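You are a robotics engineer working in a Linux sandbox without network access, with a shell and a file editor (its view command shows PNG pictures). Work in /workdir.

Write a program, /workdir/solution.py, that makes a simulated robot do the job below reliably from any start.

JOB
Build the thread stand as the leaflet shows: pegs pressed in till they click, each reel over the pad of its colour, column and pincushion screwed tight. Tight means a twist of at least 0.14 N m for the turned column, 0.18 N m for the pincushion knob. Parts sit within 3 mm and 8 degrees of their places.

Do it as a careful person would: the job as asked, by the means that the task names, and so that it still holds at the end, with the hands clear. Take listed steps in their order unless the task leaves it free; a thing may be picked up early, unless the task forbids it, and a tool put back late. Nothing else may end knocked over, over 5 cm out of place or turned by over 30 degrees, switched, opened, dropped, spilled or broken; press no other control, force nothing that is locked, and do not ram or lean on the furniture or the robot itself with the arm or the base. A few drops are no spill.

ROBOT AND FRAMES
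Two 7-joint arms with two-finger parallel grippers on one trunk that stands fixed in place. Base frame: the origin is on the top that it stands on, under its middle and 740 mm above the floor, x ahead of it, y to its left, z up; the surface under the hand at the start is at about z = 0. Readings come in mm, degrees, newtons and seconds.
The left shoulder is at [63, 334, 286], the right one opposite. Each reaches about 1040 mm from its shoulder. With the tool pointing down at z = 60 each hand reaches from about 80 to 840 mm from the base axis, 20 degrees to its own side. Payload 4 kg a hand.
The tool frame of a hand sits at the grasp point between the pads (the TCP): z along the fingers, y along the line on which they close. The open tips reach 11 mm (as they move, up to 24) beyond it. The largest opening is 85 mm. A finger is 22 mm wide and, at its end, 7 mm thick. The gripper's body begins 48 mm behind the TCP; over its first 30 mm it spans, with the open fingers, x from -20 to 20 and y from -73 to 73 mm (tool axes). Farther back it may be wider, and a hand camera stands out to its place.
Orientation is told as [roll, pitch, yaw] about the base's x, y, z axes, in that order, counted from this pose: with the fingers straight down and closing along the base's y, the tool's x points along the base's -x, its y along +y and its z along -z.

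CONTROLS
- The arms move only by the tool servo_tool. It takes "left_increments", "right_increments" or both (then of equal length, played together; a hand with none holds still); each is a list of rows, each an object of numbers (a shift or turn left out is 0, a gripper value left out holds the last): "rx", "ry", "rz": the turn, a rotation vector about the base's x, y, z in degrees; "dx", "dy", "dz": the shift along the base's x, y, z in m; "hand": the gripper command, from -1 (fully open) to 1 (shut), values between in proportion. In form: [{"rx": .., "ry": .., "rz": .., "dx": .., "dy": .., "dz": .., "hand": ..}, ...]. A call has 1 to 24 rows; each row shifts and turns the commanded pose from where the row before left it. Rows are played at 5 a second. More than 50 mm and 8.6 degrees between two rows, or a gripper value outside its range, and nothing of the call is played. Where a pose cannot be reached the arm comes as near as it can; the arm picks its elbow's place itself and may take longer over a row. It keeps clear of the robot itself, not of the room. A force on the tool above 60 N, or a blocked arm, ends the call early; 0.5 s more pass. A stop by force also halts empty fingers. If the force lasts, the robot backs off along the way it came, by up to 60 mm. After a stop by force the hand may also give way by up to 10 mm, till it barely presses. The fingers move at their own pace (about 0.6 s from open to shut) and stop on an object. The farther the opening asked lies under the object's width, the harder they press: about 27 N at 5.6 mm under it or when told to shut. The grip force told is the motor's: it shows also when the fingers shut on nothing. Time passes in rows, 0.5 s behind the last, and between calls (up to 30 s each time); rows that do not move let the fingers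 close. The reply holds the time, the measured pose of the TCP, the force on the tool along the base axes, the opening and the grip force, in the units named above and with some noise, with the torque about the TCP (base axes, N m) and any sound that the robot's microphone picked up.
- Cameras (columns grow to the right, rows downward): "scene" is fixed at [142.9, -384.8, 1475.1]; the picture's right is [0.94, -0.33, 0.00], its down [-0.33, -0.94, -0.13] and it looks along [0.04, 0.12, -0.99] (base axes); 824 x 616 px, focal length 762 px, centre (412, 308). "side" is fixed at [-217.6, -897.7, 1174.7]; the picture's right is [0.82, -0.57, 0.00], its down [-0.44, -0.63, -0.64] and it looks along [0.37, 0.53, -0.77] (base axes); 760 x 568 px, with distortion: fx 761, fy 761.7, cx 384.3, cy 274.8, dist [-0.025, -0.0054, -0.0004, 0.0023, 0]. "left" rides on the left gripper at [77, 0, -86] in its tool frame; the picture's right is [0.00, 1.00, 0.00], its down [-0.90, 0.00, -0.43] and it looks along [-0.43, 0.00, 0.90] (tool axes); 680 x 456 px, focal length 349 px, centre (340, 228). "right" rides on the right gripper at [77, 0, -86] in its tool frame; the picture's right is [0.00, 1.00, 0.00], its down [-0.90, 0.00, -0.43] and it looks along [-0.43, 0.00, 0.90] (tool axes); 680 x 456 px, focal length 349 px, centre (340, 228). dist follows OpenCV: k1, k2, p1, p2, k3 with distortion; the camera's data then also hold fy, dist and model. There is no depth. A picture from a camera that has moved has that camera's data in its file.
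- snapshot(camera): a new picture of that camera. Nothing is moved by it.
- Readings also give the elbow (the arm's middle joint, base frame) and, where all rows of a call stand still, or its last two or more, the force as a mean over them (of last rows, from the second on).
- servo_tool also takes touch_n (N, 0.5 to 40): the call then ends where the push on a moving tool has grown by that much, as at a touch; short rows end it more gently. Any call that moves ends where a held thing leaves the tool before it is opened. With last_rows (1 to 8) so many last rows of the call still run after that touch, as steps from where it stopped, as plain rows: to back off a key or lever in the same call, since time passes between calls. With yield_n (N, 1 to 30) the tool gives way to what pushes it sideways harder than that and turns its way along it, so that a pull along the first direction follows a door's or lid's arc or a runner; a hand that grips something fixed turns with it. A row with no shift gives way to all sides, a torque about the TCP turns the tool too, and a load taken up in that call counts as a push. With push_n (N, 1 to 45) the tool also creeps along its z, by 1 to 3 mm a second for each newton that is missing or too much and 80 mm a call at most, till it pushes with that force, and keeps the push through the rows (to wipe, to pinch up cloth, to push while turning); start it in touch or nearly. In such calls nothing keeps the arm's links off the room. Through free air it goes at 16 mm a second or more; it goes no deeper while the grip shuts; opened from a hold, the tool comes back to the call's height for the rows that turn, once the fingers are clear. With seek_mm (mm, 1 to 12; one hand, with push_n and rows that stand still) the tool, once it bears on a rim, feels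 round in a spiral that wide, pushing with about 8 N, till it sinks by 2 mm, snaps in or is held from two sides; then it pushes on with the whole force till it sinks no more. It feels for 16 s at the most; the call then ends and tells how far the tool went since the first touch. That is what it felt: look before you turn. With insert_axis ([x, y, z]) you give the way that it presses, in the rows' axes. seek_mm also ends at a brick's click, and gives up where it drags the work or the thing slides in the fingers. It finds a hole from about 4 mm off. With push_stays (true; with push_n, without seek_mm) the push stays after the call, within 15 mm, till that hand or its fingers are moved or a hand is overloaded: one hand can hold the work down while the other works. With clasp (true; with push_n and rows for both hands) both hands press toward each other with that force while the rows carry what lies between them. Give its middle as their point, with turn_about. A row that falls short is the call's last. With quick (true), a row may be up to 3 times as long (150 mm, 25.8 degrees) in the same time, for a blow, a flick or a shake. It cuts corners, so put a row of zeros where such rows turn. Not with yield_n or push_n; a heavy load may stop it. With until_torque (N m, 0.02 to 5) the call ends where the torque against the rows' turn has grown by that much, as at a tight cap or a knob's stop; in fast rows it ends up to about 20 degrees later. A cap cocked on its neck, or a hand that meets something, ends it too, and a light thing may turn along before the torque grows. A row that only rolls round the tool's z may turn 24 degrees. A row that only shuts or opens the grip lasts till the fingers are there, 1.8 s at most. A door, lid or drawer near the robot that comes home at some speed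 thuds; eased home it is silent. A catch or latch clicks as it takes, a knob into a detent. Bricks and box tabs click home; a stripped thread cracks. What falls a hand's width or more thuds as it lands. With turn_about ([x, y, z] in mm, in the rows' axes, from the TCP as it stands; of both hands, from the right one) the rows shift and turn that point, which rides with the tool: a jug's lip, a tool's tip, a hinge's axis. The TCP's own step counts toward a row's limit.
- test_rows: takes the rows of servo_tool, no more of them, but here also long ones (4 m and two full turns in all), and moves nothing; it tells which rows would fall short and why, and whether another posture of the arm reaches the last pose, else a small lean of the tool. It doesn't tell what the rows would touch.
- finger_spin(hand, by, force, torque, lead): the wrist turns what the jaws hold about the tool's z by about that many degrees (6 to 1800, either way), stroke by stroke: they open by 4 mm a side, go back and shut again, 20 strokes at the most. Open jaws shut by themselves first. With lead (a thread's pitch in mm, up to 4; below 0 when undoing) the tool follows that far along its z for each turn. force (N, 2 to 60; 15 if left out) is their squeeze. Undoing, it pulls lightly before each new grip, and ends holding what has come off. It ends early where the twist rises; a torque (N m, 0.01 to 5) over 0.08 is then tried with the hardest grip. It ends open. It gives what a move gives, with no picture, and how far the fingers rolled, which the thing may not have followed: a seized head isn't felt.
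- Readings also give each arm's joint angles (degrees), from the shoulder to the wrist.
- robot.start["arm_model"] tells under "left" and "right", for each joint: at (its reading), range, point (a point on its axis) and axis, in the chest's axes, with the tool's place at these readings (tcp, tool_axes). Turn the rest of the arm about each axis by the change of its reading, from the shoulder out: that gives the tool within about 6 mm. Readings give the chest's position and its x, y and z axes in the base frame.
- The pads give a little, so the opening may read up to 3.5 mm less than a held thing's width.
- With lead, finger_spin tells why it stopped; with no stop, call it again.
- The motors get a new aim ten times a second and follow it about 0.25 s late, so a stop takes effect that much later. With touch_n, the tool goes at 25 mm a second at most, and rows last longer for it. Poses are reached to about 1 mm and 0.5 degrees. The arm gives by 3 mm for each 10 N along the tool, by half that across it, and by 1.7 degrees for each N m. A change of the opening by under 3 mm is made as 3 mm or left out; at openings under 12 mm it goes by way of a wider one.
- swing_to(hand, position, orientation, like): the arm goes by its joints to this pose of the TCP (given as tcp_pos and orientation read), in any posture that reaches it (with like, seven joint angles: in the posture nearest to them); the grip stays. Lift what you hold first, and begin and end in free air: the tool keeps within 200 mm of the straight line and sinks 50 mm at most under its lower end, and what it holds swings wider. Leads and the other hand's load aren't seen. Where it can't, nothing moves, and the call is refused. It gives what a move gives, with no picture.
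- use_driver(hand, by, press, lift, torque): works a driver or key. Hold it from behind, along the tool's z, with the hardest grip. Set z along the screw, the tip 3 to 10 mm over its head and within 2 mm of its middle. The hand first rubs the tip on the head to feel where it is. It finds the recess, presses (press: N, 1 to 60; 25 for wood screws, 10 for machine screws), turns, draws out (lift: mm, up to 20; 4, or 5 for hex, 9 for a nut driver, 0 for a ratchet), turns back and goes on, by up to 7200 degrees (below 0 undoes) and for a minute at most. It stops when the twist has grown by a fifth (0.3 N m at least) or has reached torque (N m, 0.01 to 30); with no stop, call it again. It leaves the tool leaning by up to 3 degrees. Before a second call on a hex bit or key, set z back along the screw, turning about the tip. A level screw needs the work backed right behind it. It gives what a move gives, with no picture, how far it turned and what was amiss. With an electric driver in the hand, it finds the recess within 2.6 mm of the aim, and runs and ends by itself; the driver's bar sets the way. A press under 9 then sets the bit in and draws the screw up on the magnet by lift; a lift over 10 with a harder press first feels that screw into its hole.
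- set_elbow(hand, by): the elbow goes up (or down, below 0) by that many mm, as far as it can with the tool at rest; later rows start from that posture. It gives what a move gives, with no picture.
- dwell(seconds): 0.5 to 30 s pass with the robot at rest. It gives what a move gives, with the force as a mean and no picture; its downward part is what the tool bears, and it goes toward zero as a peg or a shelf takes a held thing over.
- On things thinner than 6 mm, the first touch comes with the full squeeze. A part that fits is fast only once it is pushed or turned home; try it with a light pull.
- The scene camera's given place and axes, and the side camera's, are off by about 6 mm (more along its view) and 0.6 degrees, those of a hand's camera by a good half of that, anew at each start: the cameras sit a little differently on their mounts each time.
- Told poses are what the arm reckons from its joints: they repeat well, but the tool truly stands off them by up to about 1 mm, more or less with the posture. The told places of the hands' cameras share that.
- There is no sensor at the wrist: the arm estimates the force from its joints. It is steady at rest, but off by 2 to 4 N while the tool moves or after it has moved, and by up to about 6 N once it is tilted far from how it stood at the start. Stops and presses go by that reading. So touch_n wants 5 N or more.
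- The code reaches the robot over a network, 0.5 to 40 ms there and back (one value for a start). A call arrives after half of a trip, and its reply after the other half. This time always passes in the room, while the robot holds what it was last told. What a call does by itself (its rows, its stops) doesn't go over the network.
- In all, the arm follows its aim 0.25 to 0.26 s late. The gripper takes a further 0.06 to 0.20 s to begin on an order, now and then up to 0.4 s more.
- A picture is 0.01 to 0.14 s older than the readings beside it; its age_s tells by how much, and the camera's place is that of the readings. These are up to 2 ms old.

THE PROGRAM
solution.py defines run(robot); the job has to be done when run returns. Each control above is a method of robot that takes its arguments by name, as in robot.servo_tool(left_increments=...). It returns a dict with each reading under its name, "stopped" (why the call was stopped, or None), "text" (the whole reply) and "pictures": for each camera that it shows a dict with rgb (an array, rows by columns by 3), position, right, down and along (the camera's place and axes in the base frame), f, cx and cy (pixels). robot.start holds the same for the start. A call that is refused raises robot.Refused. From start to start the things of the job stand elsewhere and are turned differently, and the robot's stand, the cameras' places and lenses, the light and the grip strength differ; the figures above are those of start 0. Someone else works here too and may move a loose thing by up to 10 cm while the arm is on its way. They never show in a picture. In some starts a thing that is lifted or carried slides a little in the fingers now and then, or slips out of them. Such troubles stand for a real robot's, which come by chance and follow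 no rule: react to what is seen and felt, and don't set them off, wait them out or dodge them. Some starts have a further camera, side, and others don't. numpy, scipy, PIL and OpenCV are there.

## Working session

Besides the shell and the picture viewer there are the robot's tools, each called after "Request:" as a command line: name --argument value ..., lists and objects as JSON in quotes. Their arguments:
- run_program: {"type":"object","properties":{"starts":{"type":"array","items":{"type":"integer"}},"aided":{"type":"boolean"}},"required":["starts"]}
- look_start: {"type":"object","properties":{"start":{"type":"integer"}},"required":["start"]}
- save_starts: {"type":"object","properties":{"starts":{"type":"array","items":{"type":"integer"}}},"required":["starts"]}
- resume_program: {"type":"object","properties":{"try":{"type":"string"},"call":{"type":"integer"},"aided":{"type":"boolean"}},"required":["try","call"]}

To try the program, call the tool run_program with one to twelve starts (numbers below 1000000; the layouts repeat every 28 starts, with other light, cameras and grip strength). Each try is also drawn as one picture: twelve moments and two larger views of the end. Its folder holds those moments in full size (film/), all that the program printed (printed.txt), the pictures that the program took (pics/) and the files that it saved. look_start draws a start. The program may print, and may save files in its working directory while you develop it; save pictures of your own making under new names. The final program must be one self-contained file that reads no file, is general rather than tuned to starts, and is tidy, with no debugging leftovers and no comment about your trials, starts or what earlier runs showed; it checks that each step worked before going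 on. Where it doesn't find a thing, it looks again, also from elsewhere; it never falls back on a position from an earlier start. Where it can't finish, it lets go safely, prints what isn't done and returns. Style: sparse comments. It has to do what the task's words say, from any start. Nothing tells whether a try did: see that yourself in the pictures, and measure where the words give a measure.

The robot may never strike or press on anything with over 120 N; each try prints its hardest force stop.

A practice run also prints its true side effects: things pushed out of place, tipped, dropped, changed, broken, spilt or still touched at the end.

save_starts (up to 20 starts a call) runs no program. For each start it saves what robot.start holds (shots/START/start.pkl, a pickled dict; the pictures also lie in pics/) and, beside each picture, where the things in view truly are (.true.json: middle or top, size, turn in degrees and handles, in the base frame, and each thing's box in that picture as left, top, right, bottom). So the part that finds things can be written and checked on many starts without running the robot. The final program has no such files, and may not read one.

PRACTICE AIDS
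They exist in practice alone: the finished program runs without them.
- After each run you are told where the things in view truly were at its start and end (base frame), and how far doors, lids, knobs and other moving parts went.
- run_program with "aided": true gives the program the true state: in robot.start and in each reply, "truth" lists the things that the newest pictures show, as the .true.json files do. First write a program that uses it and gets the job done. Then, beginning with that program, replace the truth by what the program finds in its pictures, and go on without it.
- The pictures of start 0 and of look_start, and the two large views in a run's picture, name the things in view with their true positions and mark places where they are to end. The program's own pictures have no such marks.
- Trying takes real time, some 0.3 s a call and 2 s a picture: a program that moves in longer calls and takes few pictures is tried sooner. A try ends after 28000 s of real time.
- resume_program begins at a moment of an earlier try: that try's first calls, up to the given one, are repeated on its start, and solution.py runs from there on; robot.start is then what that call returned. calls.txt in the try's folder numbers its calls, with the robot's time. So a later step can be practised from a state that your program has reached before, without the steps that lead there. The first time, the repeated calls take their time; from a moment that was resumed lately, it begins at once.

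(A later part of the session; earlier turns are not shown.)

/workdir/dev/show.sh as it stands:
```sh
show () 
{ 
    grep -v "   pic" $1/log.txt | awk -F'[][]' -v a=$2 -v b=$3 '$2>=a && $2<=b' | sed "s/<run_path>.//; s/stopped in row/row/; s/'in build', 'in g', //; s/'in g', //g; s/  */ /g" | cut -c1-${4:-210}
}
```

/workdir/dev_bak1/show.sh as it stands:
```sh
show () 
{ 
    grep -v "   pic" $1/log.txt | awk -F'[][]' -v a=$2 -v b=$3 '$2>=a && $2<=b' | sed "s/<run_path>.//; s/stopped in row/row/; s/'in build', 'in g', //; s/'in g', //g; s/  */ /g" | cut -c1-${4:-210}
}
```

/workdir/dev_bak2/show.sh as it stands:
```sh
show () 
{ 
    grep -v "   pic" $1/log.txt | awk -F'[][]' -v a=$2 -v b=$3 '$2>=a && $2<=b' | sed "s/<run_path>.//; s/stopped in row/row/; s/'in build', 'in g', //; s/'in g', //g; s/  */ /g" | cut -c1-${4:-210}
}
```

Request:
run_program --starts '[126,129,130,131,132,133,134,135]' --aided true

```text
start 126: the program ran to its end; ended at 967 s after 456 calls; force stops 0; side effects: none; picture: runs/024_start126/film.png
truly, at the start (base frame, mm): thread stand foot middle [280.0, -217.0, 18.0], turned -5.0 degrees; red cotton reel middle [301.0, -24.0, 31.0], turned 155.0 degrees; yellow cotton reel middle [214.0, 220.0, 16.0], turned 174.0 degrees; green cotton reel middle [240.0, 154.0, 31.0], turned 81.0 degrees; blue cotton reel middle [193.0, -74.0, 31.0], turned 11.0 degrees; white cotton reel middle [97.0, 158.0, 23.0], turned -175.0 degrees; pin dish middle [258.0, -575.0, 16.0], turned 27.0 degrees; wooden peg middle [175.0, -380.0, 42.0], turned -90.0 degrees; wooden peg middle [175.0, -430.0, 42.0], turned -90.0 degrees; wooden peg middle [175.0, -480.0, 42.0], turned -90.0 degrees; wooden peg middle [175.0,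 -530.0, 42.0], turned -90.0 degrees; wooden peg middle [175.0, -580.0, 42.0], turned -90.0 degrees; turned column middle [250.0, -380.0, 63.0], turned -90.0 degrees; pincushion knob middle [340.0, -433.0, 33.0], turned -139.0 degrees; reel board middle [280.0, 50.0, 9.0], turned -90.0 degrees; thread stand leaflet middle [557.0, -210.0, 133.0], turned -91.0 degrees
truly, at the end (base frame, mm): thread stand foot middle [281.0, -217.0, 18.0], turned -6.0 degrees; red cotton reel middle [275.0, -272.0, 56.0], turned 126.0 degrees; yellow cotton reel middle [332.0, -240.0, 56.0], turned 163.0 degrees; green cotton reel middle [319.0, -177.0, 56.0], turned 77.0 degrees; blue cotton reel middle [254.0, -170.0, 56.0], turned 14.0 degrees; white cotton reel middle [227.0, -228.0, 56.0], turned -141.0 degrees; pin dish middle [281.0, -216.0, 115.0], turned 93.0 degrees; wooden peg middle [275.0, -272.0, 56.0], turned -32.0 degrees; wooden peg middle [332.0, -240.0, 56.0], turned -41.0 degrees; wooden peg middle [319.0, -176.0, 56.0], turned -1.0 degrees; wooden peg middle [254.0, -169.0, 56.0], turned -2.0 degrees; wooden peg middle [228.0, -228.0, 56.0], turned -17.0 degrees; turned column middle [281.0, -217.0, 77.0], turned -99.0 degrees; pincushion knob middle [281.0, -217.0, 148.0], turned -92.0 degrees; thread stand board middle [280.0, -480.0, 12.0], turned -90.0 degrees; reel board middle [280.0, 50.0, 9.0], turned -90.0 degrees
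Setback: the left arm fell short.
Setback: the left arm fell short.
Setback: the yellow reel is not where it was.
Setback: the green reel is not where it was.
The thread stand is built.
sim 967 s, real 1378 s

start 129: the program ran to its end; ended at 1359 s after 597 calls; force stops 0; side effects: none; picture: runs/024_start129/film.png
truly, at the start (base frame, mm): thread stand foot middle [285.0, -68.0, 18.0], turned 46.0 degrees; red cotton reel middle [401.0, 110.0, 31.0], turned -81.0 degrees; yellow cotton reel middle [222.0, 373.0, 15.0], turned 178.0 degrees; green cotton reel middle [293.0, 361.0, 23.0], turned -176.0 degrees; blue cotton reel middle [150.0, 143.0, 23.0], turned 164.0 degrees; white cotton reel middle [265.0, 267.0, 31.0], turned -122.0 degrees; pin dish middle [314.0, -479.0, 14.0], turned -89.0 degrees; wooden peg middle [225.0, -230.0, 42.0], turned -90.0 degrees; wooden peg middle [225.0, -280.0, 42.0], turned -90.0 degrees; wooden peg middle [225.0, -330.0, 42.0], turned -90.0 degrees; wooden peg middle [225.0, -380.0, 42.0], turned -90.0 degrees; wooden peg middle [225.0, -430.0, 42.0], turned -90.0 degrees; turned column middle [300.0, -230.0, 63.0], turned -90.0 degrees; pincushion knob middle [371.0, -283.0, 33.0], turned 178.0 degrees; thread stand leaflet middle [586.0, 17.0, 133.0], turned -87.0 degrees; thread stand board middle [330.0, -330.0, 12.0], turned -90.0 degrees
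truly, at the end (base frame, mm): thread stand foot middle [285.0, -68.0, 18.0], turned 46.0 degrees; red cotton reel middle [325.0, -106.0, 56.0], turned -81.0 degrees; yellow cotton reel middle [334.0, -42.0, 56.0], turned -24.0 degrees; green cotton reel middle [276.0, -14.0, 56.0], turned 164.0 degrees; blue cotton reel middle [231.0, -60.0, 56.0], turned 151.0 degrees; white cotton reel middle [261.0, -117.0, 56.0], turned -79.0 degrees; pin dish middle [286.0, -68.0, 115.0], turned -30.0 degrees; wooden peg middle [325.0, -106.0, 56.0], turned -102.0 degrees; wooden peg middle [334.0, -42.0, 56.0], turned -83.0 degrees; wooden peg middle [276.0, -14.0, 56.0], turned -78.0 degrees; wooden peg middle [231.0, -60.0, 56.0], turned -26.0 degrees; wooden peg middle [261.0, -117.0, 56.0], turned -35.0 degrees; turned column middle [285.0, -68.0, 77.0], turned -87.0 degrees; pincushion knob middle [285.0, -68.0, 148.0], turned -141.0 degrees; thread stand board middle [331.0, -328.0, 12.0], turned -91.0 degrees; reel board middle [330.0, 200.0, 9.0], turned -90.0 degrees
Setback: the peg is not where it was.
Setback: the peg is not to be seen.
Setback: the peg is not to be seen.
The thread stand is built.
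sim 1359 s, real 1724 s

start 130: the program ran to its end; ended at 838 s after 372 calls; force stops 0; side effects: none; picture: runs/024_start130/film.png
truly, at the start (base frame, mm): thread stand foot middle [223.0, -23.0, 18.0], turned -72.0 degrees; red cotton reel middle [324.0, 148.0, 31.0], turned 176.0 degrees; yellow cotton reel middle [218.0, 276.0, 31.0], turned 18.0 degrees; green cotton reel middle [234.0, 436.0, 15.0], turned -7.0 degrees; blue cotton reel middle [78.0, 239.0, 23.0], turned -67.0 degrees; white cotton reel middle [130.0, 391.0, 26.0], turned 91.0 degrees; pin dish middle [259.0, -314.0, 16.0], turned 89.0 degrees; wooden peg middle [175.0, -180.0, 42.0], turned -90.0 degrees; wooden peg middle [175.0, -280.0, 42.0], turned -90.0 degrees; wooden peg middle [175.0, -330.0, 42.0], turned -90.0 degrees; wooden peg middle [175.0, -380.0, 42.0], turned -90.0 degrees; turned column middle [250.0, -180.0, 63.0], turned -90.0 degrees; pincushion knob middle [364.0, -179.0, 33.0], turned -164.0 degrees; thread stand leaflet middle [546.0, 69.0, 133.0], turned -88.0 degrees; thread stand board middle [280.0, -280.0, 12.0], turned -90.0 degrees; reel board middle [280.0, 250.0, 9.0], turned -90.0 degrees
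truly, at the end (base frame, mm): thread stand foot middle [223.0, -20.0, 18.0], turned -75.0 degrees; red cotton reel middle [169.0, -35.0, 56.0], turned 142.0 degrees; yellow cotton reel middle [220.0, -75.0, 56.0], turned -11.0 degrees; green cotton reel middle [274.0, -40.0, 56.0], turned -2.0 degrees; blue cotton reel middle [256.0, 22.0, 56.0], turned 49.0 degrees; white cotton reel middle [193.0, 26.0, 56.0], turned 59.0 degrees; pin dish middle [223.0, -20.0, 115.0], turned 97.0 degrees; wooden peg middle [169.0, -35.0, 56.0], turned -89.0 degrees; wooden peg middle [220.0, -75.0, 56.0], turned -97.0 degrees; wooden peg middle [274.0, -40.0, 56.0], turned -170.0 degrees; wooden peg middle [257.0, 23.0, 56.0], turned -164.0 degrees; wooden peg middle [192.0, 26.0, 56.0], turned 151.0 degrees; turned column middle [223.0, -20.0, 77.0], turned -92.0 degrees; pincushion knob middle [223.0, -20.0, 148.0], turned -147.0 degrees; thread stand board middle [280.0, -278.0, 12.0], turned -90.0 degrees; reel board middle [280.0, 250.0, 9.0], turned -90.0 degrees
Setback: the knob is not where it was.
The thread stand is built.
sim 838 s, real 1280 s

start 131: the program ran to its end; ended at 811 s after 362 calls; force stops 0; side effects: none; picture: runs/024_start131/film.png
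truly, at the start (base frame, mm): thread stand foot middle [272.0, -78.0, 18.0], turned -25.0 degrees; red cotton reel middle [404.0, 156.0, 31.0], turned 117.0 degrees; yellow cotton reel middle [158.0, 248.0, 23.0], turned -166.0 degrees; green cotton reel middle [371.0, 220.0, 31.0], turned -64.0 degrees; blue cotton reel middle [130.0, 177.0, 23.0], turned 139.0 degrees; white cotton reel middle [222.0, 268.0, 31.0], turned -4.0 degrees; pin dish middle [315.0, -443.0, 16.0], turned 22.0 degrees; wooden peg middle [225.0, -230.0, 42.0], turned -90.0 degrees; wooden peg middle [225.0, -280.0, 42.0], turned -90.0 degrees; wooden peg middle [225.0, -330.0, 42.0], turned -90.0 degrees; wooden peg middle [225.0, -380.0, 42.0], turned -90.0 degrees; wooden peg middle [225.0, -430.0, 42.0], turned -90.0 degrees; turned column middle [300.0, -230.0, 63.0], turned -90.0 degrees; pincushion knob middle [376.0, -266.0, 33.0], turned -151.0 degrees; thread stand leaflet middle [593.0, -28.0, 133.0], turned -88.0 degrees; thread stand board middle [330.0, -330.0, 12.0], turned -90.0 degrees
truly, at the end (base frame, mm): thread stand foot middle [269.0, -79.0, 18.0], turned -28.0 degrees; red cotton reel middle [243.0, -127.0, 56.0], turned 109.0 degrees; yellow cotton reel middle [307.0, -118.0, 56.0], turned -180.0 degrees; green cotton reel middle [318.0, -54.0, 56.0], turned -83.0 degrees; blue cotton reel middle [261.0, -25.0, 56.0], turned 111.0 degrees; white cotton reel middle [214.0, -69.0, 56.0], turned -24.0 degrees; pin dish middle [269.0, -79.0, 115.0], turned 69.0 degrees; wooden peg middle [243.0, -128.0, 56.0], turned -116.0 degrees; wooden peg middle [307.0, -118.0, 56.0], turned -89.0 degrees; wooden peg middle [318.0, -54.0, 56.0], turned -80.0 degrees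; wooden peg middle [261.0, -24.0, 56.0], turned -29.0 degrees; wooden peg middle [215.0, -70.0, 56.0], turned -20.0 degrees; turned column middle [269.0, -79.0, 77.0], turned -84.0 degrees; pincushion knob middle [269.0, -79.0, 148.0], turned -122.0 degrees; thread stand board middle [330.0, -330.0, 12.0], turned -90.0 degrees; reel board middle [330.0, 200.0, 9.0], turned -90.0 degrees
The thread stand is built.
sim 811 s, real 1295 s

start 132: the program ran to its end; ended at 794 s after 354 calls; force stops 0; side effects: none; picture: runs/024_start132/film.png
truly, at the start (base frame, mm): thread stand foot middle [350.0, -159.0, 18.0], turned -170.0 degrees; red cotton reel middle [329.0, 170.0, 31.0], turned 8.0 degrees; yellow cotton reel middle [272.0, 195.0, 31.0], turned -69.0 degrees; green cotton reel middle [410.0, 9.0, 31.0], turned -106.0 degrees; blue cotton reel middle [118.0, -8.0, 23.0], turned 44.0 degrees; white cotton reel middle [157.0, 113.0, 23.0], turned 22.0 degrees; pin dish middle [322.0, -559.0, 16.0], turned -119.0 degrees; wooden peg middle [225.0, -330.0, 42.0], turned -90.0 degrees; wooden peg middle [225.0, -380.0, 42.0], turned -90.0 degrees; wooden peg middle [225.0, -430.0, 42.0], turned -90.0 degrees; wooden peg middle [225.0, -480.0, 42.0], turned -90.0 degrees; wooden peg middle [225.0, -530.0, 42.0], turned -90.0 degrees; turned column middle [300.0, -330.0, 63.0], turned -90.0 degrees; pincushion knob middle [410.0, -306.0, 33.0], turned -153.0 degrees; thread stand leaflet middle [594.0, -272.0, 133.0], turned -90.0 degrees; thread stand board middle [330.0, -430.0, 12.0], turned -90.0 degrees
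truly, at the end (base frame, mm): thread stand foot middle [350.0, -159.0, 18.0], turned -170.0 degrees; red cotton reel middle [340.0, -106.0, 56.0], turned -22.0 degrees; yellow cotton reel middle [295.0, -152.0, 56.0], turned -32.0 degrees; green cotton reel middle [325.0, -209.0, 56.0], turned -169.0 degrees; blue cotton reel middle [389.0, -198.0, 56.0], turned 77.0 degrees; white cotton reel middle [399.0, -134.0, 56.0], turned -18.0 degrees; pin dish middle [350.0, -159.0, 115.0], turned -65.0 degrees; wooden peg middle [340.0, -105.0, 56.0], turned -89.0 degrees; wooden peg middle [295.0, -152.0, 56.0], turned -79.0 degrees; wooden peg middle [325.0, -209.0, 56.0], turned -49.0 degrees; wooden peg middle [389.0, -198.0, 56.0], turned -23.0 degrees; wooden peg middle [398.0, -133.0, 56.0], turned -32.0 degrees; turned column middle [350.0, -159.0, 77.0], turned -62.0 degrees; pincushion knob middle [350.0, -159.0, 148.0], turned -135.0 degrees; thread stand board middle [330.0, -429.0, 12.0], turned -90.0 degrees; reel board middle [330.0, 100.0, 9.0], turned -90.0 degrees
The thread stand is built.
sim 794 s, real 1247 s

start 133: the program ran to its end; ended at 910 s after 437 calls; force stops 0; side effects: none; picture: runs/024_start133/film.png
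truly, at the start (base frame, mm): thread stand foot middle [321.0, -186.0, 18.0], turned -85.0 degrees; red cotton reel middle [393.0, -12.0, 31.0], turned 111.0 degrees; yellow cotton reel middle [142.0, 180.0, 23.0], turned 114.0 degrees; green cotton reel middle [365.0, 277.0, 15.0], turned 179.0 degrees; blue cotton reel middle [163.0, 24.0, 23.0], turned -103.0 degrees; white cotton reel middle [153.0, 121.0, 15.0], turned 89.0 degrees; pin dish middle [308.0, -570.0, 15.0], turned 83.0 degrees; wooden peg middle [225.0, -330.0, 42.0], turned -90.0 degrees; wooden peg middle [225.0, -380.0, 42.0], turned -90.0 degrees; wooden peg middle [225.0, -430.0, 42.0], turned -90.0 degrees; wooden peg middle [225.0, -480.0, 42.0], turned -90.0 degrees; wooden peg middle [225.0, -530.0, 42.0], turned -90.0 degrees; turned column middle [300.0, -330.0, 63.0], turned -90.0 degrees; pincushion knob middle [365.0, -456.0, 33.0], turned -161.0 degrees; thread stand leaflet middle [600.0, -110.0, 133.0], turned -91.0 degrees; thread stand board middle [330.0, -430.0, 12.0], turned -90.0 degrees
truly, at the end (base frame, mm): thread stand foot middle [321.0, -186.0, 18.0], turned -85.0 degrees; red cotton reel middle [267.0, -191.0, 56.0], turned 91.0 degrees; yellow cotton reel middle [309.0, -239.0, 56.0], turned 67.0 degrees; green cotton reel middle [368.0, -214.0, 56.0], turned -46.0 degrees; blue cotton reel middle [363.0, -150.0, 56.0], turned -144.0 degrees; white cotton reel middle [299.0, -136.0, 56.0], turned -46.0 degrees; pin dish middle [321.0, -186.0, 115.0], turned 144.0 degrees; wooden peg middle [266.0, -191.0, 56.0], turned -117.0 degrees; wooden peg middle [309.0, -239.0, 56.0], turned -78.0 degrees; wooden peg middle [368.0, -214.0, 56.0], turned -67.0 degrees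; wooden peg middle [362.0, -149.0, 56.0], turned -17.0 degrees; wooden peg middle [299.0, -135.0, 56.0], turned -26.0 degrees; turned column middle [321.0, -186.0, 77.0], turned -85.0 degrees; pincushion knob middle [321.0, -186.0, 148.0], turned -98.0 degrees; thread stand board middle [330.0, -430.0, 12.0], turned -90.0 degrees; reel board middle [330.0, 100.0, 9.0], turned -90.0 degrees
Setback: there is no way to bring the green reel to the stand.
The thread stand is built.
sim 910 s, real 1343 s

start 134: the program ran to its end; ended at 801 s after 347 calls; force stops 0; side effects: none; picture: runs/024_start134/film.png
truly, at the start (base frame, mm): thread stand foot middle [290.0, -161.0, 18.0], turned 156.0 degrees; red cotton reel middle [378.0, 143.0, 31.0], turned 58.0 degrees; yellow cotton reel middle [149.0, 110.0, 23.0], turned 70.0 degrees; green cotton reel middle [293.0, 193.0, 31.0], turned -97.0 degrees; blue cotton reel middle [169.0, 34.0, 15.0], turned 87.0 degrees; white cotton reel middle [201.0, 176.0, 31.0], turned 25.0 degrees; pin dish middle [299.0, -585.0, 14.0], turned 84.0 degrees; wooden peg middle [225.0, -330.0, 42.0], turned -90.0 degrees; wooden peg middle [225.0, -380.0, 42.0], turned -90.0 degrees; wooden peg middle [225.0, -430.0, 42.0], turned -90.0 degrees; wooden peg middle [225.0, -480.0, 42.0], turned -90.0 degrees; wooden peg middle [225.0, -530.0, 42.0], turned -90.0 degrees; turned column middle [300.0, -330.0, 63.0], turned -90.0 degrees; pincushion knob middle [397.0, -383.0, 33.0], turned 65.0 degrees; thread stand leaflet middle [604.0, -82.0, 133.0], turned -96.0 degrees; thread stand board middle [330.0, -430.0, 12.0], turned -90.0 degrees
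truly, at the end (base frame, mm): thread stand foot middle [290.0, -161.0, 18.0], turned 156.0 degrees; red cotton reel middle [312.0, -111.0, 56.0], turned 64.0 degrees; yellow cotton reel middle [250.0, -124.0, 56.0], turned 45.0 degrees; green cotton reel middle [243.0, -189.0, 56.0], turned -82.0 degrees; blue cotton reel middle [302.0, -214.0, 56.0], turned -150.0 degrees; white cotton reel middle [345.0, -167.0, 56.0], turned -16.0 degrees; pin dish middle [290.0, -162.0, 115.0], turned 161.0 degrees; wooden peg middle [312.0, -111.0, 56.0], turned -84.0 degrees; wooden peg middle [249.0, -124.0, 56.0], turned -87.0 degrees; wooden peg middle [243.0, -189.0, 56.0], turned -30.0 degrees; wooden peg middle [302.0, -215.0, 56.0], turned -11.0 degrees; wooden peg middle [345.0, -167.0, 56.0], turned -33.0 degrees; turned column middle [290.0, -161.0, 77.0], turned -65.0 degrees; pincushion knob middle [290.0, -161.0, 148.0], turned 114.0 degrees; thread stand board middle [330.0, -430.0, 12.0], turned -90.0 degrees; reel board middle [330.0, 100.0, 9.0], turned -90.0 degrees
The thread stand is built.
sim 801 s, real 1310 s

start 135: the program ran to its end; ended at 781 s after 521 calls; force stops 0; side effects: none; picture: runs/024_start135/film.png
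truly, at the start (base frame, mm): thread stand foot middle [226.0, 189.0, 18.0], turned -94.0 degrees; red cotton reel middle [298.0, 389.0, 31.0], turned -77.0 degrees; yellow cotton reel middle [159.0, 529.0, 31.0], turned -145.0 degrees; green cotton reel middle [290.0, 559.0, 31.0], turned 66.0 degrees; blue cotton reel middle [107.0, 431.0, 23.0], turned -69.0 degrees; white cotton reel middle [193.0, 475.0, 31.0], turned 13.0 degrees; pin dish middle [264.0, -238.0, 13.0], turned -39.0 degrees; wooden peg middle [175.0, 20.0, 42.0], turned -90.0 degrees; wooden peg middle [175.0, -30.0, 42.0], turned -90.0 degrees; wooden peg middle [175.0, -80.0, 42.0], turned -90.0 degrees; wooden peg middle [175.0, -130.0, 42.0], turned -90.0 degrees; wooden peg middle [175.0, -180.0, 42.0], turned -90.0 degrees; turned column middle [250.0, 20.0, 63.0], turned -90.0 degrees; pincushion knob middle [281.0, -111.0, 33.0], turned 107.0 degrees; thread stand leaflet middle [547.0, 99.0, 133.0], turned -91.0 degrees; thread stand board middle [280.0, -80.0, 12.0], turned -90.0 degrees
truly, at the end (base frame, mm): thread stand foot middle [226.0, 189.0, 18.0], turned -94.0 degrees; red cotton reel middle [172.0, 193.0, 56.0], turned -82.0 degrees; yellow cotton reel middle [205.0, 138.0, 56.0], turned 114.0 degrees; green cotton reel middle [268.0, 154.0, 56.0], turned -1.0 degrees; blue cotton reel middle [61.0, 400.0, 15.0], turned 61.0 degrees; white cotton reel middle [212.0, 243.0, 56.0], turned -41.0 degrees; pin dish middle [264.0, -238.0, 13.0], turned -38.0 degrees; wooden peg middle [171.0, 193.0, 56.0], turned -76.0 degrees; wooden peg middle [206.0, 138.0, 56.0], turned -89.0 degrees; wooden peg middle [268.0, 154.0, 56.0], turned -101.0 degrees; wooden peg middle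 [273.0, 219.0, 56.0], turned -91.0 degrees; wooden peg middle [213.0, 243.0, 56.0], turned -79.0 degrees; turned column middle [250.0, 20.0, 63.0], turned -90.0 degrees; pincushion knob middle [281.0, -111.0, 33.0], turned 107.0 degrees; reel board middle [280.0, 450.0, 9.0], turned -90.0 degrees; thread stand board middle [280.0, -80.0, 12.0], turned -90.0 degrees
Setback: the left arm stopped in row 4 (left hand): the held thing left the tool.
Setback: the blue reel is out of reach.
Setback: the blue reel is out of reach.
Setback: the blue reel is out of reach.
Setback: the blue reel is out of reach.
Setback: the blue reel is out of reach.
Setback: the blue reel is out of reach.
Setback: the blue reel is out of reach.
Setback: the blue reel is out of reach.
Setback: the blue reel is out of reach.
Setback: the blue reel is out of reach.
Setback: the blue reel is out of reach.
Giving up: the blue reel could not be fitted.
Not done: blue reel, column, dish, knob.
sim 781 s, real 771 s
```

```bash
cd /workdir/runs; . ../dev/show.sh; show 024_start135 330 560 220 | tail -70
```

```text
[331] #209 servo_tool l {'touch_n': 7.0} [270. 152. 135.7] F [ 0.3 -2. 1. ] Tz 0.11 w 30.7 
[335] #210 servo_tool l {'touch_n': 7.0} [269.7 152.4 74.8] F [-1.1 -1.7 0.6] Tz 0.20 w 30.7 row 17 (left hand): the force on the tool changed by as much as 
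[338] foot foot [226.6 189.4 17.5] t0.0 err [ 0.6 0.4 -0.5] tt0 turn 175.9 [0.88]
[338] height 32.7 green reel [268.6 153.8 55.7] t0.0 err [ 0.6 -0.2 -0.3] tt0 [0.44, 0.25, 0.25, 0.28, 0.19, 0.27, 0.3, 0.39, 0.39, 0.29, 0.2, 0.19]
[338] STEP blue reel call 213
[343] grasp left spin 180.0 lean -30 False 32 q [-45. 24. 22. 138. -6. 49. 13.]
[343] refit blue reel [106. 430.1 22.6] t0.2 err [-1. -0.9 -0.4] tt0 S0.94 moved [-1.4 -0.6 -0.2] 12
[347] #217 servo_tool l {'touch_n': 7.0} [109.3 434.7 41.1] F [ 0.1 -1.1 -1.4] Tz 0.22 w 44.9 
[351] #220 servo_tool l {} [107.8 434.6 106.4] F [ 0. -0.7 1.8] Tz -0.01 w 0.0 row 4 (left hand): the held thing left the tool; the commanded p 
[351] TROUBLE Stopped: the left arm row 4 (left hand): the held thing left the tool ['in install', 'in fetch', 'in pick_up', 'in take', 'in travel']
[353] SURVEY call 222
[362] #226 swing_to l {} [229.9 89.9 310.3] F [ 1. -0.2 1.4] Tz 0.00 w 84.8 
[366] #229 swing_to l {} [359.9 89.9 310.2] F [ 0.8 -1.3 2.3] Tz -0.04 w 84.8 
[380] #244 swing_to l {} [339.9 500. 309.4] F [ 2.1 -1.5 1.5] Tz 0.07 w 84.8 
[381] foot found True foot [226.5 189.1 17.5] t0.0 err [ 0.5 0.1 -0.5] tt0 [0.87, 0.87]
[381] parts 5 dis[264, -238, 13]/7?0.75 whi[194, 475, 30]/1 blu[61, 400, 16]/89 col[249, 19, 62]/0 kno[281, -112, 33]/0 ground -455.0 825.0 425.0 12
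[381] STEP white reel call 246
[394] grasp left spin 180.0 lean -20 False 32 q [-37. 20. 10. 130. -1. 49. 9.]
[394] refit white reel [192.6 475. 30.5] t0.2 err [-0.4 0. -0.5] tt0 S0.90 moved [-1. 0. -0.] 12
[398] #251 servo_tool l {'touch_n': 7.0} [195.3 477.2 50. ] F [-0.3 -2.3 1.4] Tz 0.16 w 44.9 
[404] carried [213.3 242.5 32. ] spin 345.0 w 32.0 q [ 8. 14. -19. 129. 0. 58. -12.]
[404] held white reel [213.4 242.5 137.9] t0.1 err [ 0.4 0.5 -1.1] tt0 base [11.4 -0.2 41.1] was [11.4 0. 41.2] tilt -20.0 S0.97 8
[404] foot foot [226.2 189.5 17.5] t0.0 err [ 0.2 0.5 -0.5] tt0 turn 176.0 [0.83]
[407] #257 servo_tool l {'touch_n': 7.0} [215.7 242.6 135.7] F [ 1.2 -2. 2. ] Tz 0.08 w 32.0 
[413] #261 servo_tool l {'touch_n': 7.0} [215.9 242.3 75. ] F [ 1.1 -2.5 0.7] Tz 0.21 w 32.0 row 17 (left hand): the force on the tool changed by as much as 
[416] foot foot [226.2 189.3 17.5] t0.0 err [ 0.2 0.3 -0.5] tt0 turn 176.0 [0.81]
[416] height 32.5 white reel [212.7 242.9 55.5] t0.0 err [ 0.7 -0.1 -0.5] tt0 [0.45, 0.33, 0.22, 0.19, 0.18, 0.21, 0.21, 0.32, 0.32, 0.17, 0.05, 0.07]
[416] STEP blue reel call 264
[416] TROUBLE Trouble: the blue reel is out of reach ['in install', 'in fetch', 'in pick_up', 'in options']
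[422] SURVEY call 265
[428] #269 swing_to l {} [229.8 89.9 309.6] F [-0.2 -1.4 1.2] Tz -0.09 w 84.8 
[443] foot found True foot [226.6 189.2 17.5] t0.0 err [ 0.6 0.2 -0.5] tt0 [0.87, 0.87]
[443] parts 4 dis[264, -238, 13]/7?0.75 blu[62, 400, 16]/90 col[249, 19, 62]/0 kno[281, -112, 33]/0 ground -455.0 825.0 425.0 12
[443] STEP blue reel call 287
[443] TROUBLE Trouble: the blue reel is out of reach ['in install', 'in fetch', 'in pick_up', 'in options']
[443] SURVEY call 287
[466] #298 swing_to l {} [205.1 45. 265. ] F [ 0.8 -1.4 -0.1] Tz -0.09 w 84.8 
[475] #307 swing_to l {} [314.7 455.4 265.4] F [ 1.8 -1.1 1. ] Tz 0.04 w 84.8 
[477] foot found True foot [226.8 189.4 17.5] t0.0 err [ 0.8 0.4 -0.5] tt0 [0.88, 0.88]
[477] parts 4 dis[264, -238, 13]/7?0.80 blu[61, 400, 16]/90 col[250, 20, 62]/1 kno[280, -111, 33]/1 ground -455.0 825.0 425.0 12
[477] STEP blue reel call 309
[477] TROUBLE Trouble: the blue reel is out of reach ['in install', 'in fetch', 'in pick_up', 'in options']
[477] SURVEY call 309
[489] #312 swing_to r {} [219.8 -69.9 269.4] F [ 1.9 -0.1 -0.7] Tz -0.07 w 85.1 
[497] #319 swing_to l {} [174.2 514.7 264.3] F [ 1.1 -1.6 0.6] Tz 0.14 w 84.8 
[504] #322 swing_to l {} [219.9 70. 270. ] F [ 1. -1.2 1.8] Tz -0.14 w 84.8 
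[512] foot found True foot [226.3 189.3 17.5] t0.0 err [ 0.3 0.3 -0.5] tt0 [0.87, 0.87]
[512] parts 4 dis[264, -238, 13]/7?0.77 blu[61, 400, 16]/89 col[249, 20, 62]/0 kno[280, -111, 33]/0 ground -460.0 825.0 425.0 12
[512] STEP blue reel call 332
[512] TROUBLE Trouble: the blue reel is out of reach ['in install', 'in fetch', 'in pick_up', 'in options']
[512] SURVEY call 332
[530] #341 swing_to l {} [189.4 539.1 269.9] F [-0.2 -2.1 0.3] Tz 0.08 w 84.8 
[537] #344 swing_to l {} [230.2 89.7 310. ] F [ 0.6 -1.4 0.4] Tz 0.02 w 84.8 
[542] #347 swing_to l {} [359.5 90. 310.3] F [ 1.6 -2.4 1.9] Tz -0.13 w 84.8 
[550] #354 swing_to l {} [340.3 499.9 310.1] F [ 0. -2.3 1.3] Tz 0.00 w 84.8 
[551] foot found True foot [226.7 189.1 17.5] t0.0 err [ 0.7 0.1 -0.5] tt0 [0.85, 0.85]
[551] parts 4 dis[264, -238, 13]/7?0.76 blu[62, 400, 16]/90 col[249, 19, 62]/0 kno[281, -112, 33]/0 ground -460.0 825.0 425.0 12
[551] STEP blue reel call 356
[551] TROUBLE Trouble: the blue reel is out of reach ['in install', 'in fetch', 'in pick_up', 'in options']
[551] SURVEY call 356
```

View /workdir/runs/024_start135/film.png

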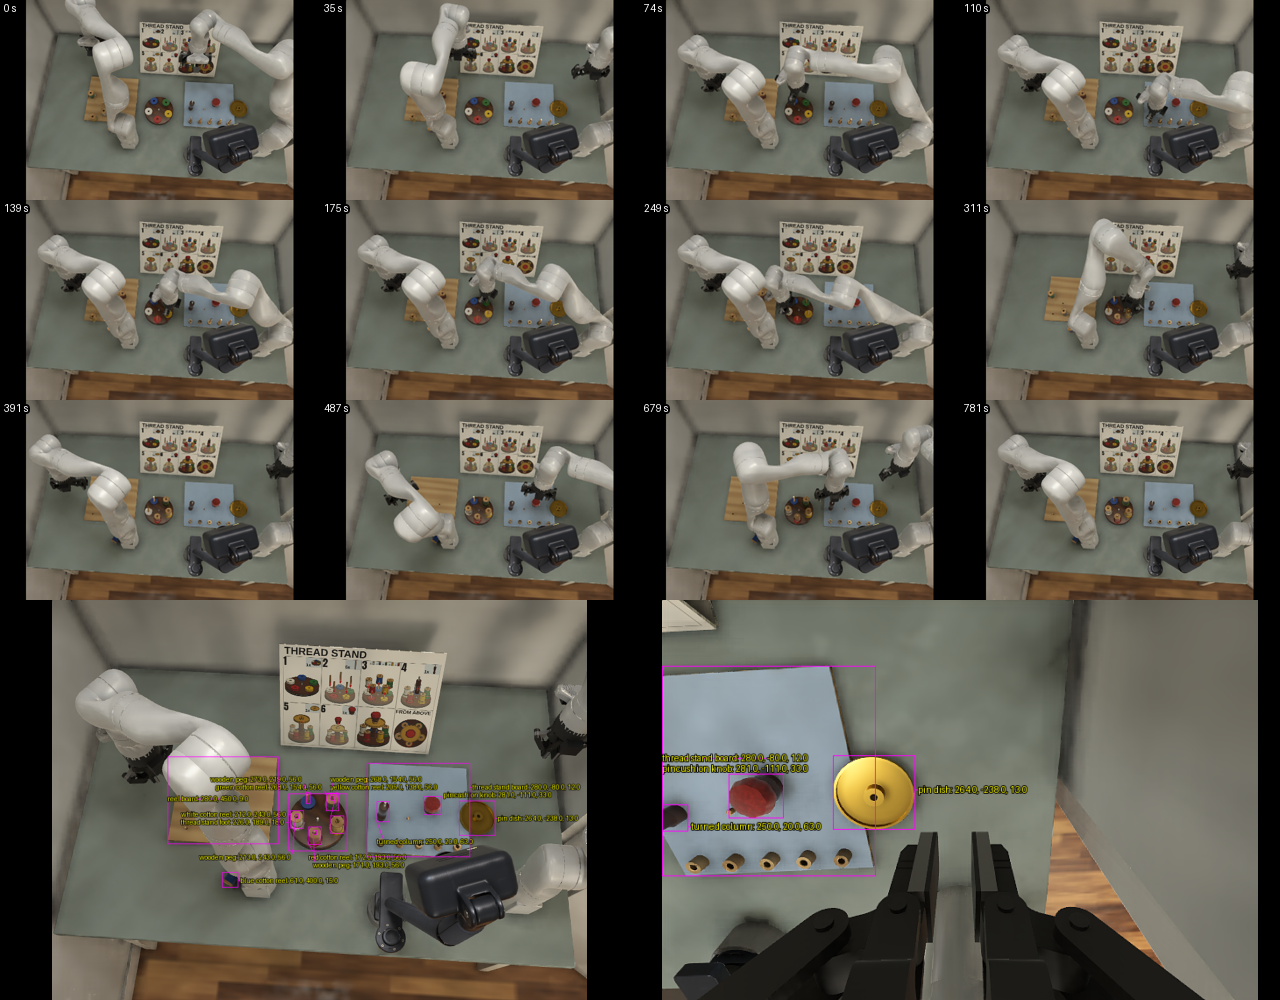

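```bash
cd /workdir/dev; cat p4_plan.py
```

```text
# ---------------------------------------------------------------- planning

SPINS = np.arange(0.0, 360.0, 15.0)
LYING_SPINS = (0.0, 15.0, 165.0, 180.0, 195.0, 345.0)
LEAFLET_SLOPE = 0.5


class Room:
    """What one arm has to keep clear of: the ground, the things but one and the rest of the robot."""

    def __init__(self, arm, ground, robot, things, without=None):
        self.arm, self.ground, self.robot = arm, ground, np.concatenate(robot)
        # Lowered a little, so that fingertips may come close over what a part lies on.
        self.things = np.concatenate([thing.cloud() for thing in things if thing is not without]) - UP * 1.7
        self.walls = np.array([ground.far, -ground.right - 10, ground.left - 10])
        taken = np.concatenate([thing.cloud() for thing in things])
        self.limits = np.maximum(self.walls, (taken[:, [0, 1, 1]] * [1, -1, 1]).max(0) + 5)

    def clearance(self, pose, opening, closing_to=None, held=None):
        """The least room that the hand, and what it holds, has left after the margins."""
        p, R = pose
        boxes = hand_boxes(opening, closing_to)
        corners = p + box_corners([boxes[0] * [1, 0, 1] - boxes[1] * [0, 1, 0], boxes[1]]) @ R.T
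        rest = corners[1:].reshape(-1, 3)
        tips = p + np.mgrid[-11:12:11, -1:2:2, 0:1].reshape(3, -1).T @ np.diag([1, boxes[1][0, 1], 0]) @ R.T + boxes[1][0, 2] * R[:, 2]
        room = [10 * (tips[:, 2] - self.ground.height(tips) - 0.8).min() + 2, (rest[:, 2] - self.ground.height(rest, 30)).min() - 2,
                self.inside(corners, self.limits)]
        for cloud, margin in ((self.things, np.array([2.5, 3, 4, 5, 6, 8, 7, 8])), (self.robot, 10)):
            local = (cloud - p) @ R
            local = local[(abs(local[:, :2]) < 140).all(1) & (local[:, 2] < 60)]
            if len(local):
                room.append((box_distance(local, boxes) - margin).min())
        if held is not None:
            load = held.carried(pose)
            local = (np.concatenate([self.things, self.robot]) - load.middle) @ frame(load.axis)
            out = np.maximum([np.hypot(*local[:, :2].T) - load.shape.radius, abs(local[:, 2]) - load.shape.height / 2], 0)
            room += [np.hypot(*out).min() - 8, load.cloud()[:, 2].min() - BOARD_TOP - 6]
        return min(room)

    @staticmethod
    def inside(points, limits):
        """The least distance to the leaflet's slope and the right and left walls."""
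        x, y, z = points.reshape(-1, 3).T
        return (limits - np.array([x - LEAFLET_SLOPE * np.minimum(z, 300), -y, y]).max(1)).min()

    def fits(self, poses):
        """Whether the joints allow the poses, one after the other, with the links inside the room."""
        p, R = (np.array(column) for column in zip(*poses))
        q, elbow, wrist = self.arm.posture(p, R)
        return (np.isfinite(self.arm.strain(p, R)).all() and (abs(np.diff(q, axis=0)) < 60).all()
                and self.inside(np.stack([elbow, wrist]), self.walls) > 45)

    def route(self, a, b, opening, held=None):
        """A free way from a to b: across at the lowest height that will do, else by a detour; None if there is none."""
        ends = [(pose[0], min(self.clearance(pose, opening, held=held) - 0.5, 0)) for pose in (a, b)]

        def free(poses):
            margins = (min(8, *(least + np.linalg.norm(pose[0] - p) / 5 for p, least in ends)) for pose in poses)
            return self.fits(poses) and all(self.clearance(pose, opening, held=held) > margin for pose, margin in zip(poses, margins))

        def through(stops):
            legs = [self.arm.arc(p, q) for p, q in zip(stops, stops[1:])]
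            return [pose for leg in legs for pose in leg + leg[-1:]][:-1]

        if ends[1][1] < -2:
            return None
        first = max(min(a[0][2], 220), b[0][2])
        for height in np.arange(first, first + 90, 22):
            stops = [(np.append(pose[0][:2], height), pose[1]) for pose in (a, b)]
            legs = [Arm.line(a, stops[0]), self.arm.arc(*stops), Arm.line(stops[1], b)]
            if height < 311 and all(free(leg) for leg in legs):
                return [pose for leg in legs for pose in leg + leg[-1:]][:-1]
        stops = self.detour(a, b, lambda p, q: free(self.arm.arc(p, q)))
        return stops and through(stops)

    def detour(self, a, b, joined):
        """Stops between a and b, found by growing branches from both ends toward easy postures."""
        chance, trees = np.random.default_rng(0), ([[a]], [[b]])
        for k in range(240):
            tree, facing = trees[k % 2], trees[1 - k % 2]
            branch = tree[chance.integers(len(tree))]
            v = self.arm.polar(branch[-1])
            v += (np.array([430, v[1], 215, 0, 0, v[5]]) - v) * chance.random(6) * 0.8 + chance.normal(size=6) * [35, 9, 20, 6, 6, 20]
            stop = self.arm.from_polar(v)
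            if v[2] < 310 and joined(branch[-1], stop):
                tree.append(branch + [stop])
                for other in (facing[0], facing[chance.integers(len(facing))]):
                    if joined(stop, other[-1]):
                        return (tree[-1] + other[::-1])[::1 - 2 * (k % 2)]
        return None

    def shaft(self, pose, way, length, opening, closing_to=None):
        """The clearance along a straight approach that ends at the pose; below zero if it is not free."""
        poses = [(pose[0] + way * s, pose[1]) for s in np.linspace(0, length, int(length / 22) + 2)]
        room = self.clearance(pose, opening, closing_to)
        if room < 0 or not self.fits(poses):
            return -1.0
        return min([room] + [self.clearance(q, opening) for q in poses[1:]])

    def placings(self, held, target):
        """Free poses that put the held part where the target is, with their costs and spins, the easiest first."""
        found = []
        for spin in SPINS if target.tilt < 50 or abs(held.axis[1]) > 0.7 else LYING_SPINS:
            pose = set_down(held, target, spin)
            cost = float(self.arm.strain(*pose)) + abs(self.arm.posture(*pose)[0][6]) / 300
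            if np.isfinite(cost) and pose[1][2, 2] < -0.4:
                room = self.shaft(pose, UP, rise(held), Grasp.opening(held.shape), held.shape.width)
                if room >= 0:
                    found.append((cost + np.exp(-room / 4), spin, pose))
        return sorted(found, key=lambda entry: entry[0])

    def side_grasps(self, thing, leans, seats, skews=(None,)):
        down = thing.tilt > 50 and thing.shape.lies
        flips = (False, True) if thing.shape.reversible and down else (False,)
        leans = sorted({side * lean for side in (1, -1) for lean in leans})
        choices = itertools.product(flips, seats, LYING_SPINS if down else SPINS, leans, skews)
        return self.free_grasps([Grasp(self.arm, thing, *choice) for choice in choices], thing)

    def end_grasps(self, thing):
        skews = (0, -6, 6) if thing.shape is PEG else (0, -12, 12)
        choices = itertools.product((False, True), (0, -6, 6, -9, 9), np.arange(-60, 61, 15), skews)
        return self.free_grasps([EndGrasp(self.arm, thing, *choice) for choice in choices if thing.shape.reversible], thing)

    def free_grasps(self, grasps, thing, most=24):
        """The grasps that have room, with their costs and poses, roughly the easiest first."""
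        found, arm = [], self.arm
        for grasp in grasps:
            pose, holds = grasp.reach(thing, self.ground)
            if holds and pose[1][2, 2] < -0.4:
                cost = float(arm.strain(*pose)) + abs(arm.posture(*pose)[0][6]) / 300 + angle(-pose[1][:, 2], UP) / 100
                if np.isfinite(cost):
                    found.append((cost + grasp.cost + 3 * abs(pose[1][2, 1]) * (thing.tilt > 50), grasp, pose))
        free, counts = [], collections.Counter()
        for cost, grasp, pose in sorted(found, key=lambda entry: entry[0]):
            if len(free) < most and counts[grasp.lean, grasp.seat] < 4:
                room = self.shaft(pose, Grasp.way(pose), rise(thing), grasp.gape, grasp.shape.width)
                if room >= 0:
                    counts[grasp.lean, grasp.seat] += 1
                    free.append((cost + np.exp(-room / 4), grasp, pose))
        return free

    def transfers(self, grasps, thing, targets, most=8):
        """The grasps that serve a target, each with its best target and their joint cost."""
        found, options = [], {}
        for cost, grasp, pose in grasps:
            key = type(grasp), grasp.lean, grasp.seat
            if key not in options:
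                held = grasp.hold(thing, pose)
                options[key] = [(option, target) for target in targets for option in self.placings(held, target)[:4]]
            if options[key]:
                costs = [option[0] + np.linalg.norm(rotvec(option[2][1] @ pose[1].T)) / 300 for option, _ in options[key]]
                found.append((cost + min(costs), grasp, options[key][int(np.argmin(costs))][1]))
                if len(found) >= most:
                    break
        return found


class Grasp:
    """A way to take a part: where along its axis, the turn about that axis, and the tool's lean from it.

    With a skew the jaws open no wider than needed, go close to the boards, stand askew to a lying part and turn it
    as they shut.
    """

    def __init__(self, arm, thing, flip, seat, spin, lean, skew):
        self.arm, self.shape = arm, thing.shape
        self.flip, self.seat, self.spin, self.lean, self.skew = flip, seat, spin, lean, skew or 0
        self.axes = frame(self.orient(thing).axis) @ about(UP, spin)
        self.gape = self.opening(thing.shape) if skew is None else thing.shape.width + 8 + 0.55 * abs(skew)
        self.margin = 6.0 if skew is None else 1.2
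        self.cost = abs(self.skew) / 20 + (abs(abs(lean) - 45) / 50 if thing.tilt > 50 else abs(lean) / 25)

    def orient(self, thing):
        return thing.flipped() if self.flip else thing

    def fingertips(self, p, R):
        """The corners of both fingertips, from shut to open."""
        tip, spread = tip_reach(self.shape.width), np.linspace(self.shape.width / 2, self.gape / 2 + 8, 3)
        return p + np.array([[[[x, side * y, tip] for x in (-11, 11)] for side in (-1, 1)] for y in spread]) @ R.T

    def reach(self, thing, ground):
        """The hand's pose, kept off what the part rests on, and whether the pads then reach far enough to hold."""
        thing, shape = self.orient(thing), self.shape
        R = about(UP, self.skew) @ align(self.axes[:, 2], thing.axis) @ self.axes @ about(SIDEWAYS, -self.lean) @ DOWNWARD
        seat = thing.base + thing.axis * self.seat
        p = seat - R[:, 2] * (tip_reach(shape.width) - 12)
        tips = self.fingertips(p, R)
        if thing.tilt > 50 and shape.lies:
            lift = max((np.maximum(ground.height(tips, self.margin), seat[2] - shape.width / 2) + 1.0 - tips[..., 2]).max(), 0)
            return (p + UP * lift, R), seat[2] - tips[0, :, :, 2].min(1).max() - lift > min(shape.width / 4, 3)
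        back = max((ground.height(tips, self.margin) + 1.0 - tips[..., 2]).max() / max(-R[2, 2], 0.3), 0)
        if shape is DISH:
            back = max(back, (4.5 - (tips - thing.base) @ thing.axis).max())
        return (p - R[:, 2] * back, R), back < 8

    def pose(self, thing, ground):
        return self.reach(thing, ground)[0]

    def hold(self, thing, pose):
        """The part in the tool's axes, once the jaws have centred it."""
        part = self.orient(thing).relative(pose)
        axis = unit(part.axis * [1, 0, 1])
        return part.at((part.base + part.axis * self.seat) * [1, 0, 1] - axis * self.seat, axis)

    @staticmethod
    def opening(shape):
        return shape.width + (18 if shape is KNOB else 13)

    @staticmethod
    def way(pose):
        """The direction from which the open fingers come: from above, along their faces."""
        y = pose[1][:, 1]
        return unit(UP - y * y[2])


class EndGrasp(Grasp):
    """Takes a lying part by its ends; the seat lies to one side of its axis, and the tool leans round that axis."""

    def __init__(self, arm, thing, flip, seat, lean, skew):
        super().__init__(arm, thing, flip, seat, 0.0, lean, skew)
        self.shape = thing.shape.endwise()
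        self.gape, self.cost = self.shape.width + 10 + 0.5 * abs(skew), (abs(seat) + abs(skew)) / 20

    def reach(self, thing, ground):
        y, tip = about(UP, self.skew) @ self.orient(thing).axis, tip_reach(self.shape.width)
        down = unit(y * y[2] - UP)
        z = about(y, self.lean) @ down
        R = np.column_stack([np.cross(y, z), y, z])
        p = thing.middle - z * (tip - 12) + np.cross(y, down) * self.seat
        tips = self.fingertips(p, R)
        floor = np.maximum(ground.height(tips, self.margin), thing.middle[2] - thing.shape.radius - 34 * abs(y[2]))
        p = p + UP * max((floor + 1.0 - tips[..., 2]).max(), 0)
        x, _, z = (thing.middle - p) @ R
        return (p, R), min(tip - z, 11 - abs(x)) > 1.8

    def hold(self, thing, pose):
        middle = (thing.middle - pose[0]) @ pose[1] * [1, 0, 1]
        return Thing(thing.name, self.shape, middle - SIDEWAYS * self.shape.height / 2, SIDEWAYS)


def rise(thing):
    """How far above its grasp the hand looks at a part, and lifts it to."""
    return 75.0 if thing.shape in (PEG, COLUMN) else 65.0


def set_down(held, target, spin):
    """The pose that puts the held part where the target is, with the hand turned by spin about the part."""
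    R = frame(target.axis) @ about(UP, spin) @ DOWNWARD @ align(held.axis, -UP)
    return target.base - R @ held.base, R
```

```bash
cd /workdir/dev; cat t40.py; cat data.py | head -60; cat t38.py | head -40; ls ../runs/024_start135/pics | head -5; ls ../runs/024_start135/pics | wc -l; cat ../runs/024_start135/pics/*$(ls ../runs/024_start135/pics | grep true | tail -1 | cut -c1-3)*true.json | head -60
```

```text
exec(open('t27.py').read().split("if __name__=='__main__':\n    j=make")[0])
exec(open('data.py').read()); exec("class _A:"+open('lib.py').read().split("class _A:")[1])
exec(open('t38.py').read().split("\n",1)[1].split("if __name__")[0])
def setup(d,k,pegs):
    s=int(d.split('start')[1]); j=make(s%28); sc=j.scene
    views,trims=survey_views(d,k); sc.ground=Ground(views); sc.mounted={x:x.home for x in STEPS if x in pegs}
    sc.sockets=[p[1] for p in sc.loose if len(p)>1]; assert sc.find_foot(views); sc.ground.fit_boards(views)
    found=sc.find_parts(views,[x.name for x in STEPS if x not in sc.mounted])
    return j,found
for d,ks in (('018_start114',(5,6,7)),('018_start118',(7,8,9,10))):
    L=open(f'../runs/{d}/log.txt').read().splitlines()
    last=[l for l in L if 'STEP' in l][-1]; print(last)
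    for k in ks:
        j,found=setup(d,k,[x for x in STEPS[:5] if str(x) not in last])
        step=next(x for x in STEPS[:5] if str(x) in last); j.notes=[]
        try: j.install(step)
        except Trouble as e: print(e)
        print(k,j.notes)
        for f in []:
            if f.part.shape is PEG:
                print(k,'S%.2f L%.2f'%(f.support,f.like),end=' '); report(j,f.part)
                print('   plans',[(type(g).__name__[0],g.arm.name,g.seat,int(g.lean),g.skew) for g,t in itertools.islice(j.plans(STEPS[0],f.part),4)])
import glob,pickle,re
def load_runs(pattern='../runs/009_start*'):
    out={}
    for d in sorted(glob.glob(pattern)):
        try: D=pickle.load(open(d+'/shots.pkl','rb'))
        except Exception: continue
        s=int(re.search(r'start(\d+)',d).group(1))
        for sh in D['shots']:
            sh['cam']['rgb']=cv2.imdecode(sh['png'],1)[:,:,::-1].copy()
        out[s]=D['shots']
    return out
def merged_truth(shots):
    th={}
    for sh in shots:
        for t in sh['truth']:
            th[(t['name'],round(t['centre'][1]/10) if 'peg' in t['name'] else 0)]=t
    return list(th.values())
def old_view(f,eye,opening=85.):
    o=pickle.load(open(f'../runs/{f}.pkl','rb')); h,c=list(o['pictures'].items())[0]
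    Rc=np.column_stack([c['right'],c['down'],c['along']]); Rt=Rc@np.column_stack([[0,1,0],[-.903,0,-.4297],[-.4297,0,.903]]).T
    v=View(c,eye,(c['position']-Rt@[77,0,-86.5],Rt),opening,BODIES); v.tag=f.split('/')[1]; v.name=h; v.truth=o['truth']; return v
import json
def run_views(d,numbers=None,eyes=None,opening=85.,first=None):
    eyes=eyes or {'left':Eye(),'right':Eye()}; out=[]
    fs=[f for f in sorted(glob.glob(f'../runs/{d}/pics/*.json'),key=lambda f:int(os.path.basename(f).split('_')[0])) if not os.path.basename(f).startswith('000') and 'true' not in f]
    if numbers is not None: fs=[fs[i-1] for i in numbers if i<=len(fs)]
    for f in fs:
        c=json.load(open(f)); h=os.path.basename(f)[:-5].split('_')[1]
        c={k:(np.array(v) if isinstance(v,list) else v) for k,v in c.items()}
        c['rgb']=cv2.imread(f[:-5]+'.png')[:,:,::-1].copy()
        Rc=np.column_stack([c['right'],c['down'],c['along']]); Rt=Rc@np.column_stack([[0,1,0],[-.903,0,-.4297],[-.4297,0,.903]]).T
        v=View(c,eyes[h],(c['position']-Rt@[77,0,-86.5],Rt),opening,BODIES); v.tag=os.path.basename(f)[:-5]; v.name=h; out.append(v)
    return eyes,out
exec(open('lib.py').read())
def survey_views(d,k):
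    L=open(f'../runs/{d}/log.txt').read().splitlines(); trims={}
    for l in L:
        m=re.search(r'trim (\w+) \[(.*?)\]',l)
        if m: trims[m[1]]=np.array(m[2].split(),float)
    idx=[i for i,l in enumerate(L) if 'SURVEY' in l]
    if k>=len(idx): return None
    nums=[]
    for l in L[idx[k]:]:
        if 'foot found' in l: break
        if '   pic' in l: nums.append(int(l.split()[-2]))
    eyes,views=run_views(d,nums)
    for v in views: note_tints(v)
    for h in eyes: eyes[h].trim=trims.get(h,np.zeros(6)) if k else np.zeros(6)
    return views,trims
if __name__=='__main__':
  for d in sorted(glob.glob('../runs/018_*')):
    for k in (0,1):
        r=survey_views(os.path.basename(d),k)
        if not r: continue
        g=Ground(r[0]); out=[]
        for n,(mid,half,ax) in g.boards.items():
            c=np.array([mid+(np.array(s)*half)@ax.T for s in((1,1),(1,-1),(-1,1),(-1,-1))])
            out.append('%s mid %s size %s turn %.1f'%(n,mid.round(1),(2*half).round(),(heading(ax[:,0])+45)%90-45))
        print(d[-3:],k,*out)
000_left.json
000_left.png
000_right.json
000_right.png
000_scene.json
312cat: '../runs/024_start135/pics/**true.json': No such file or directory
```

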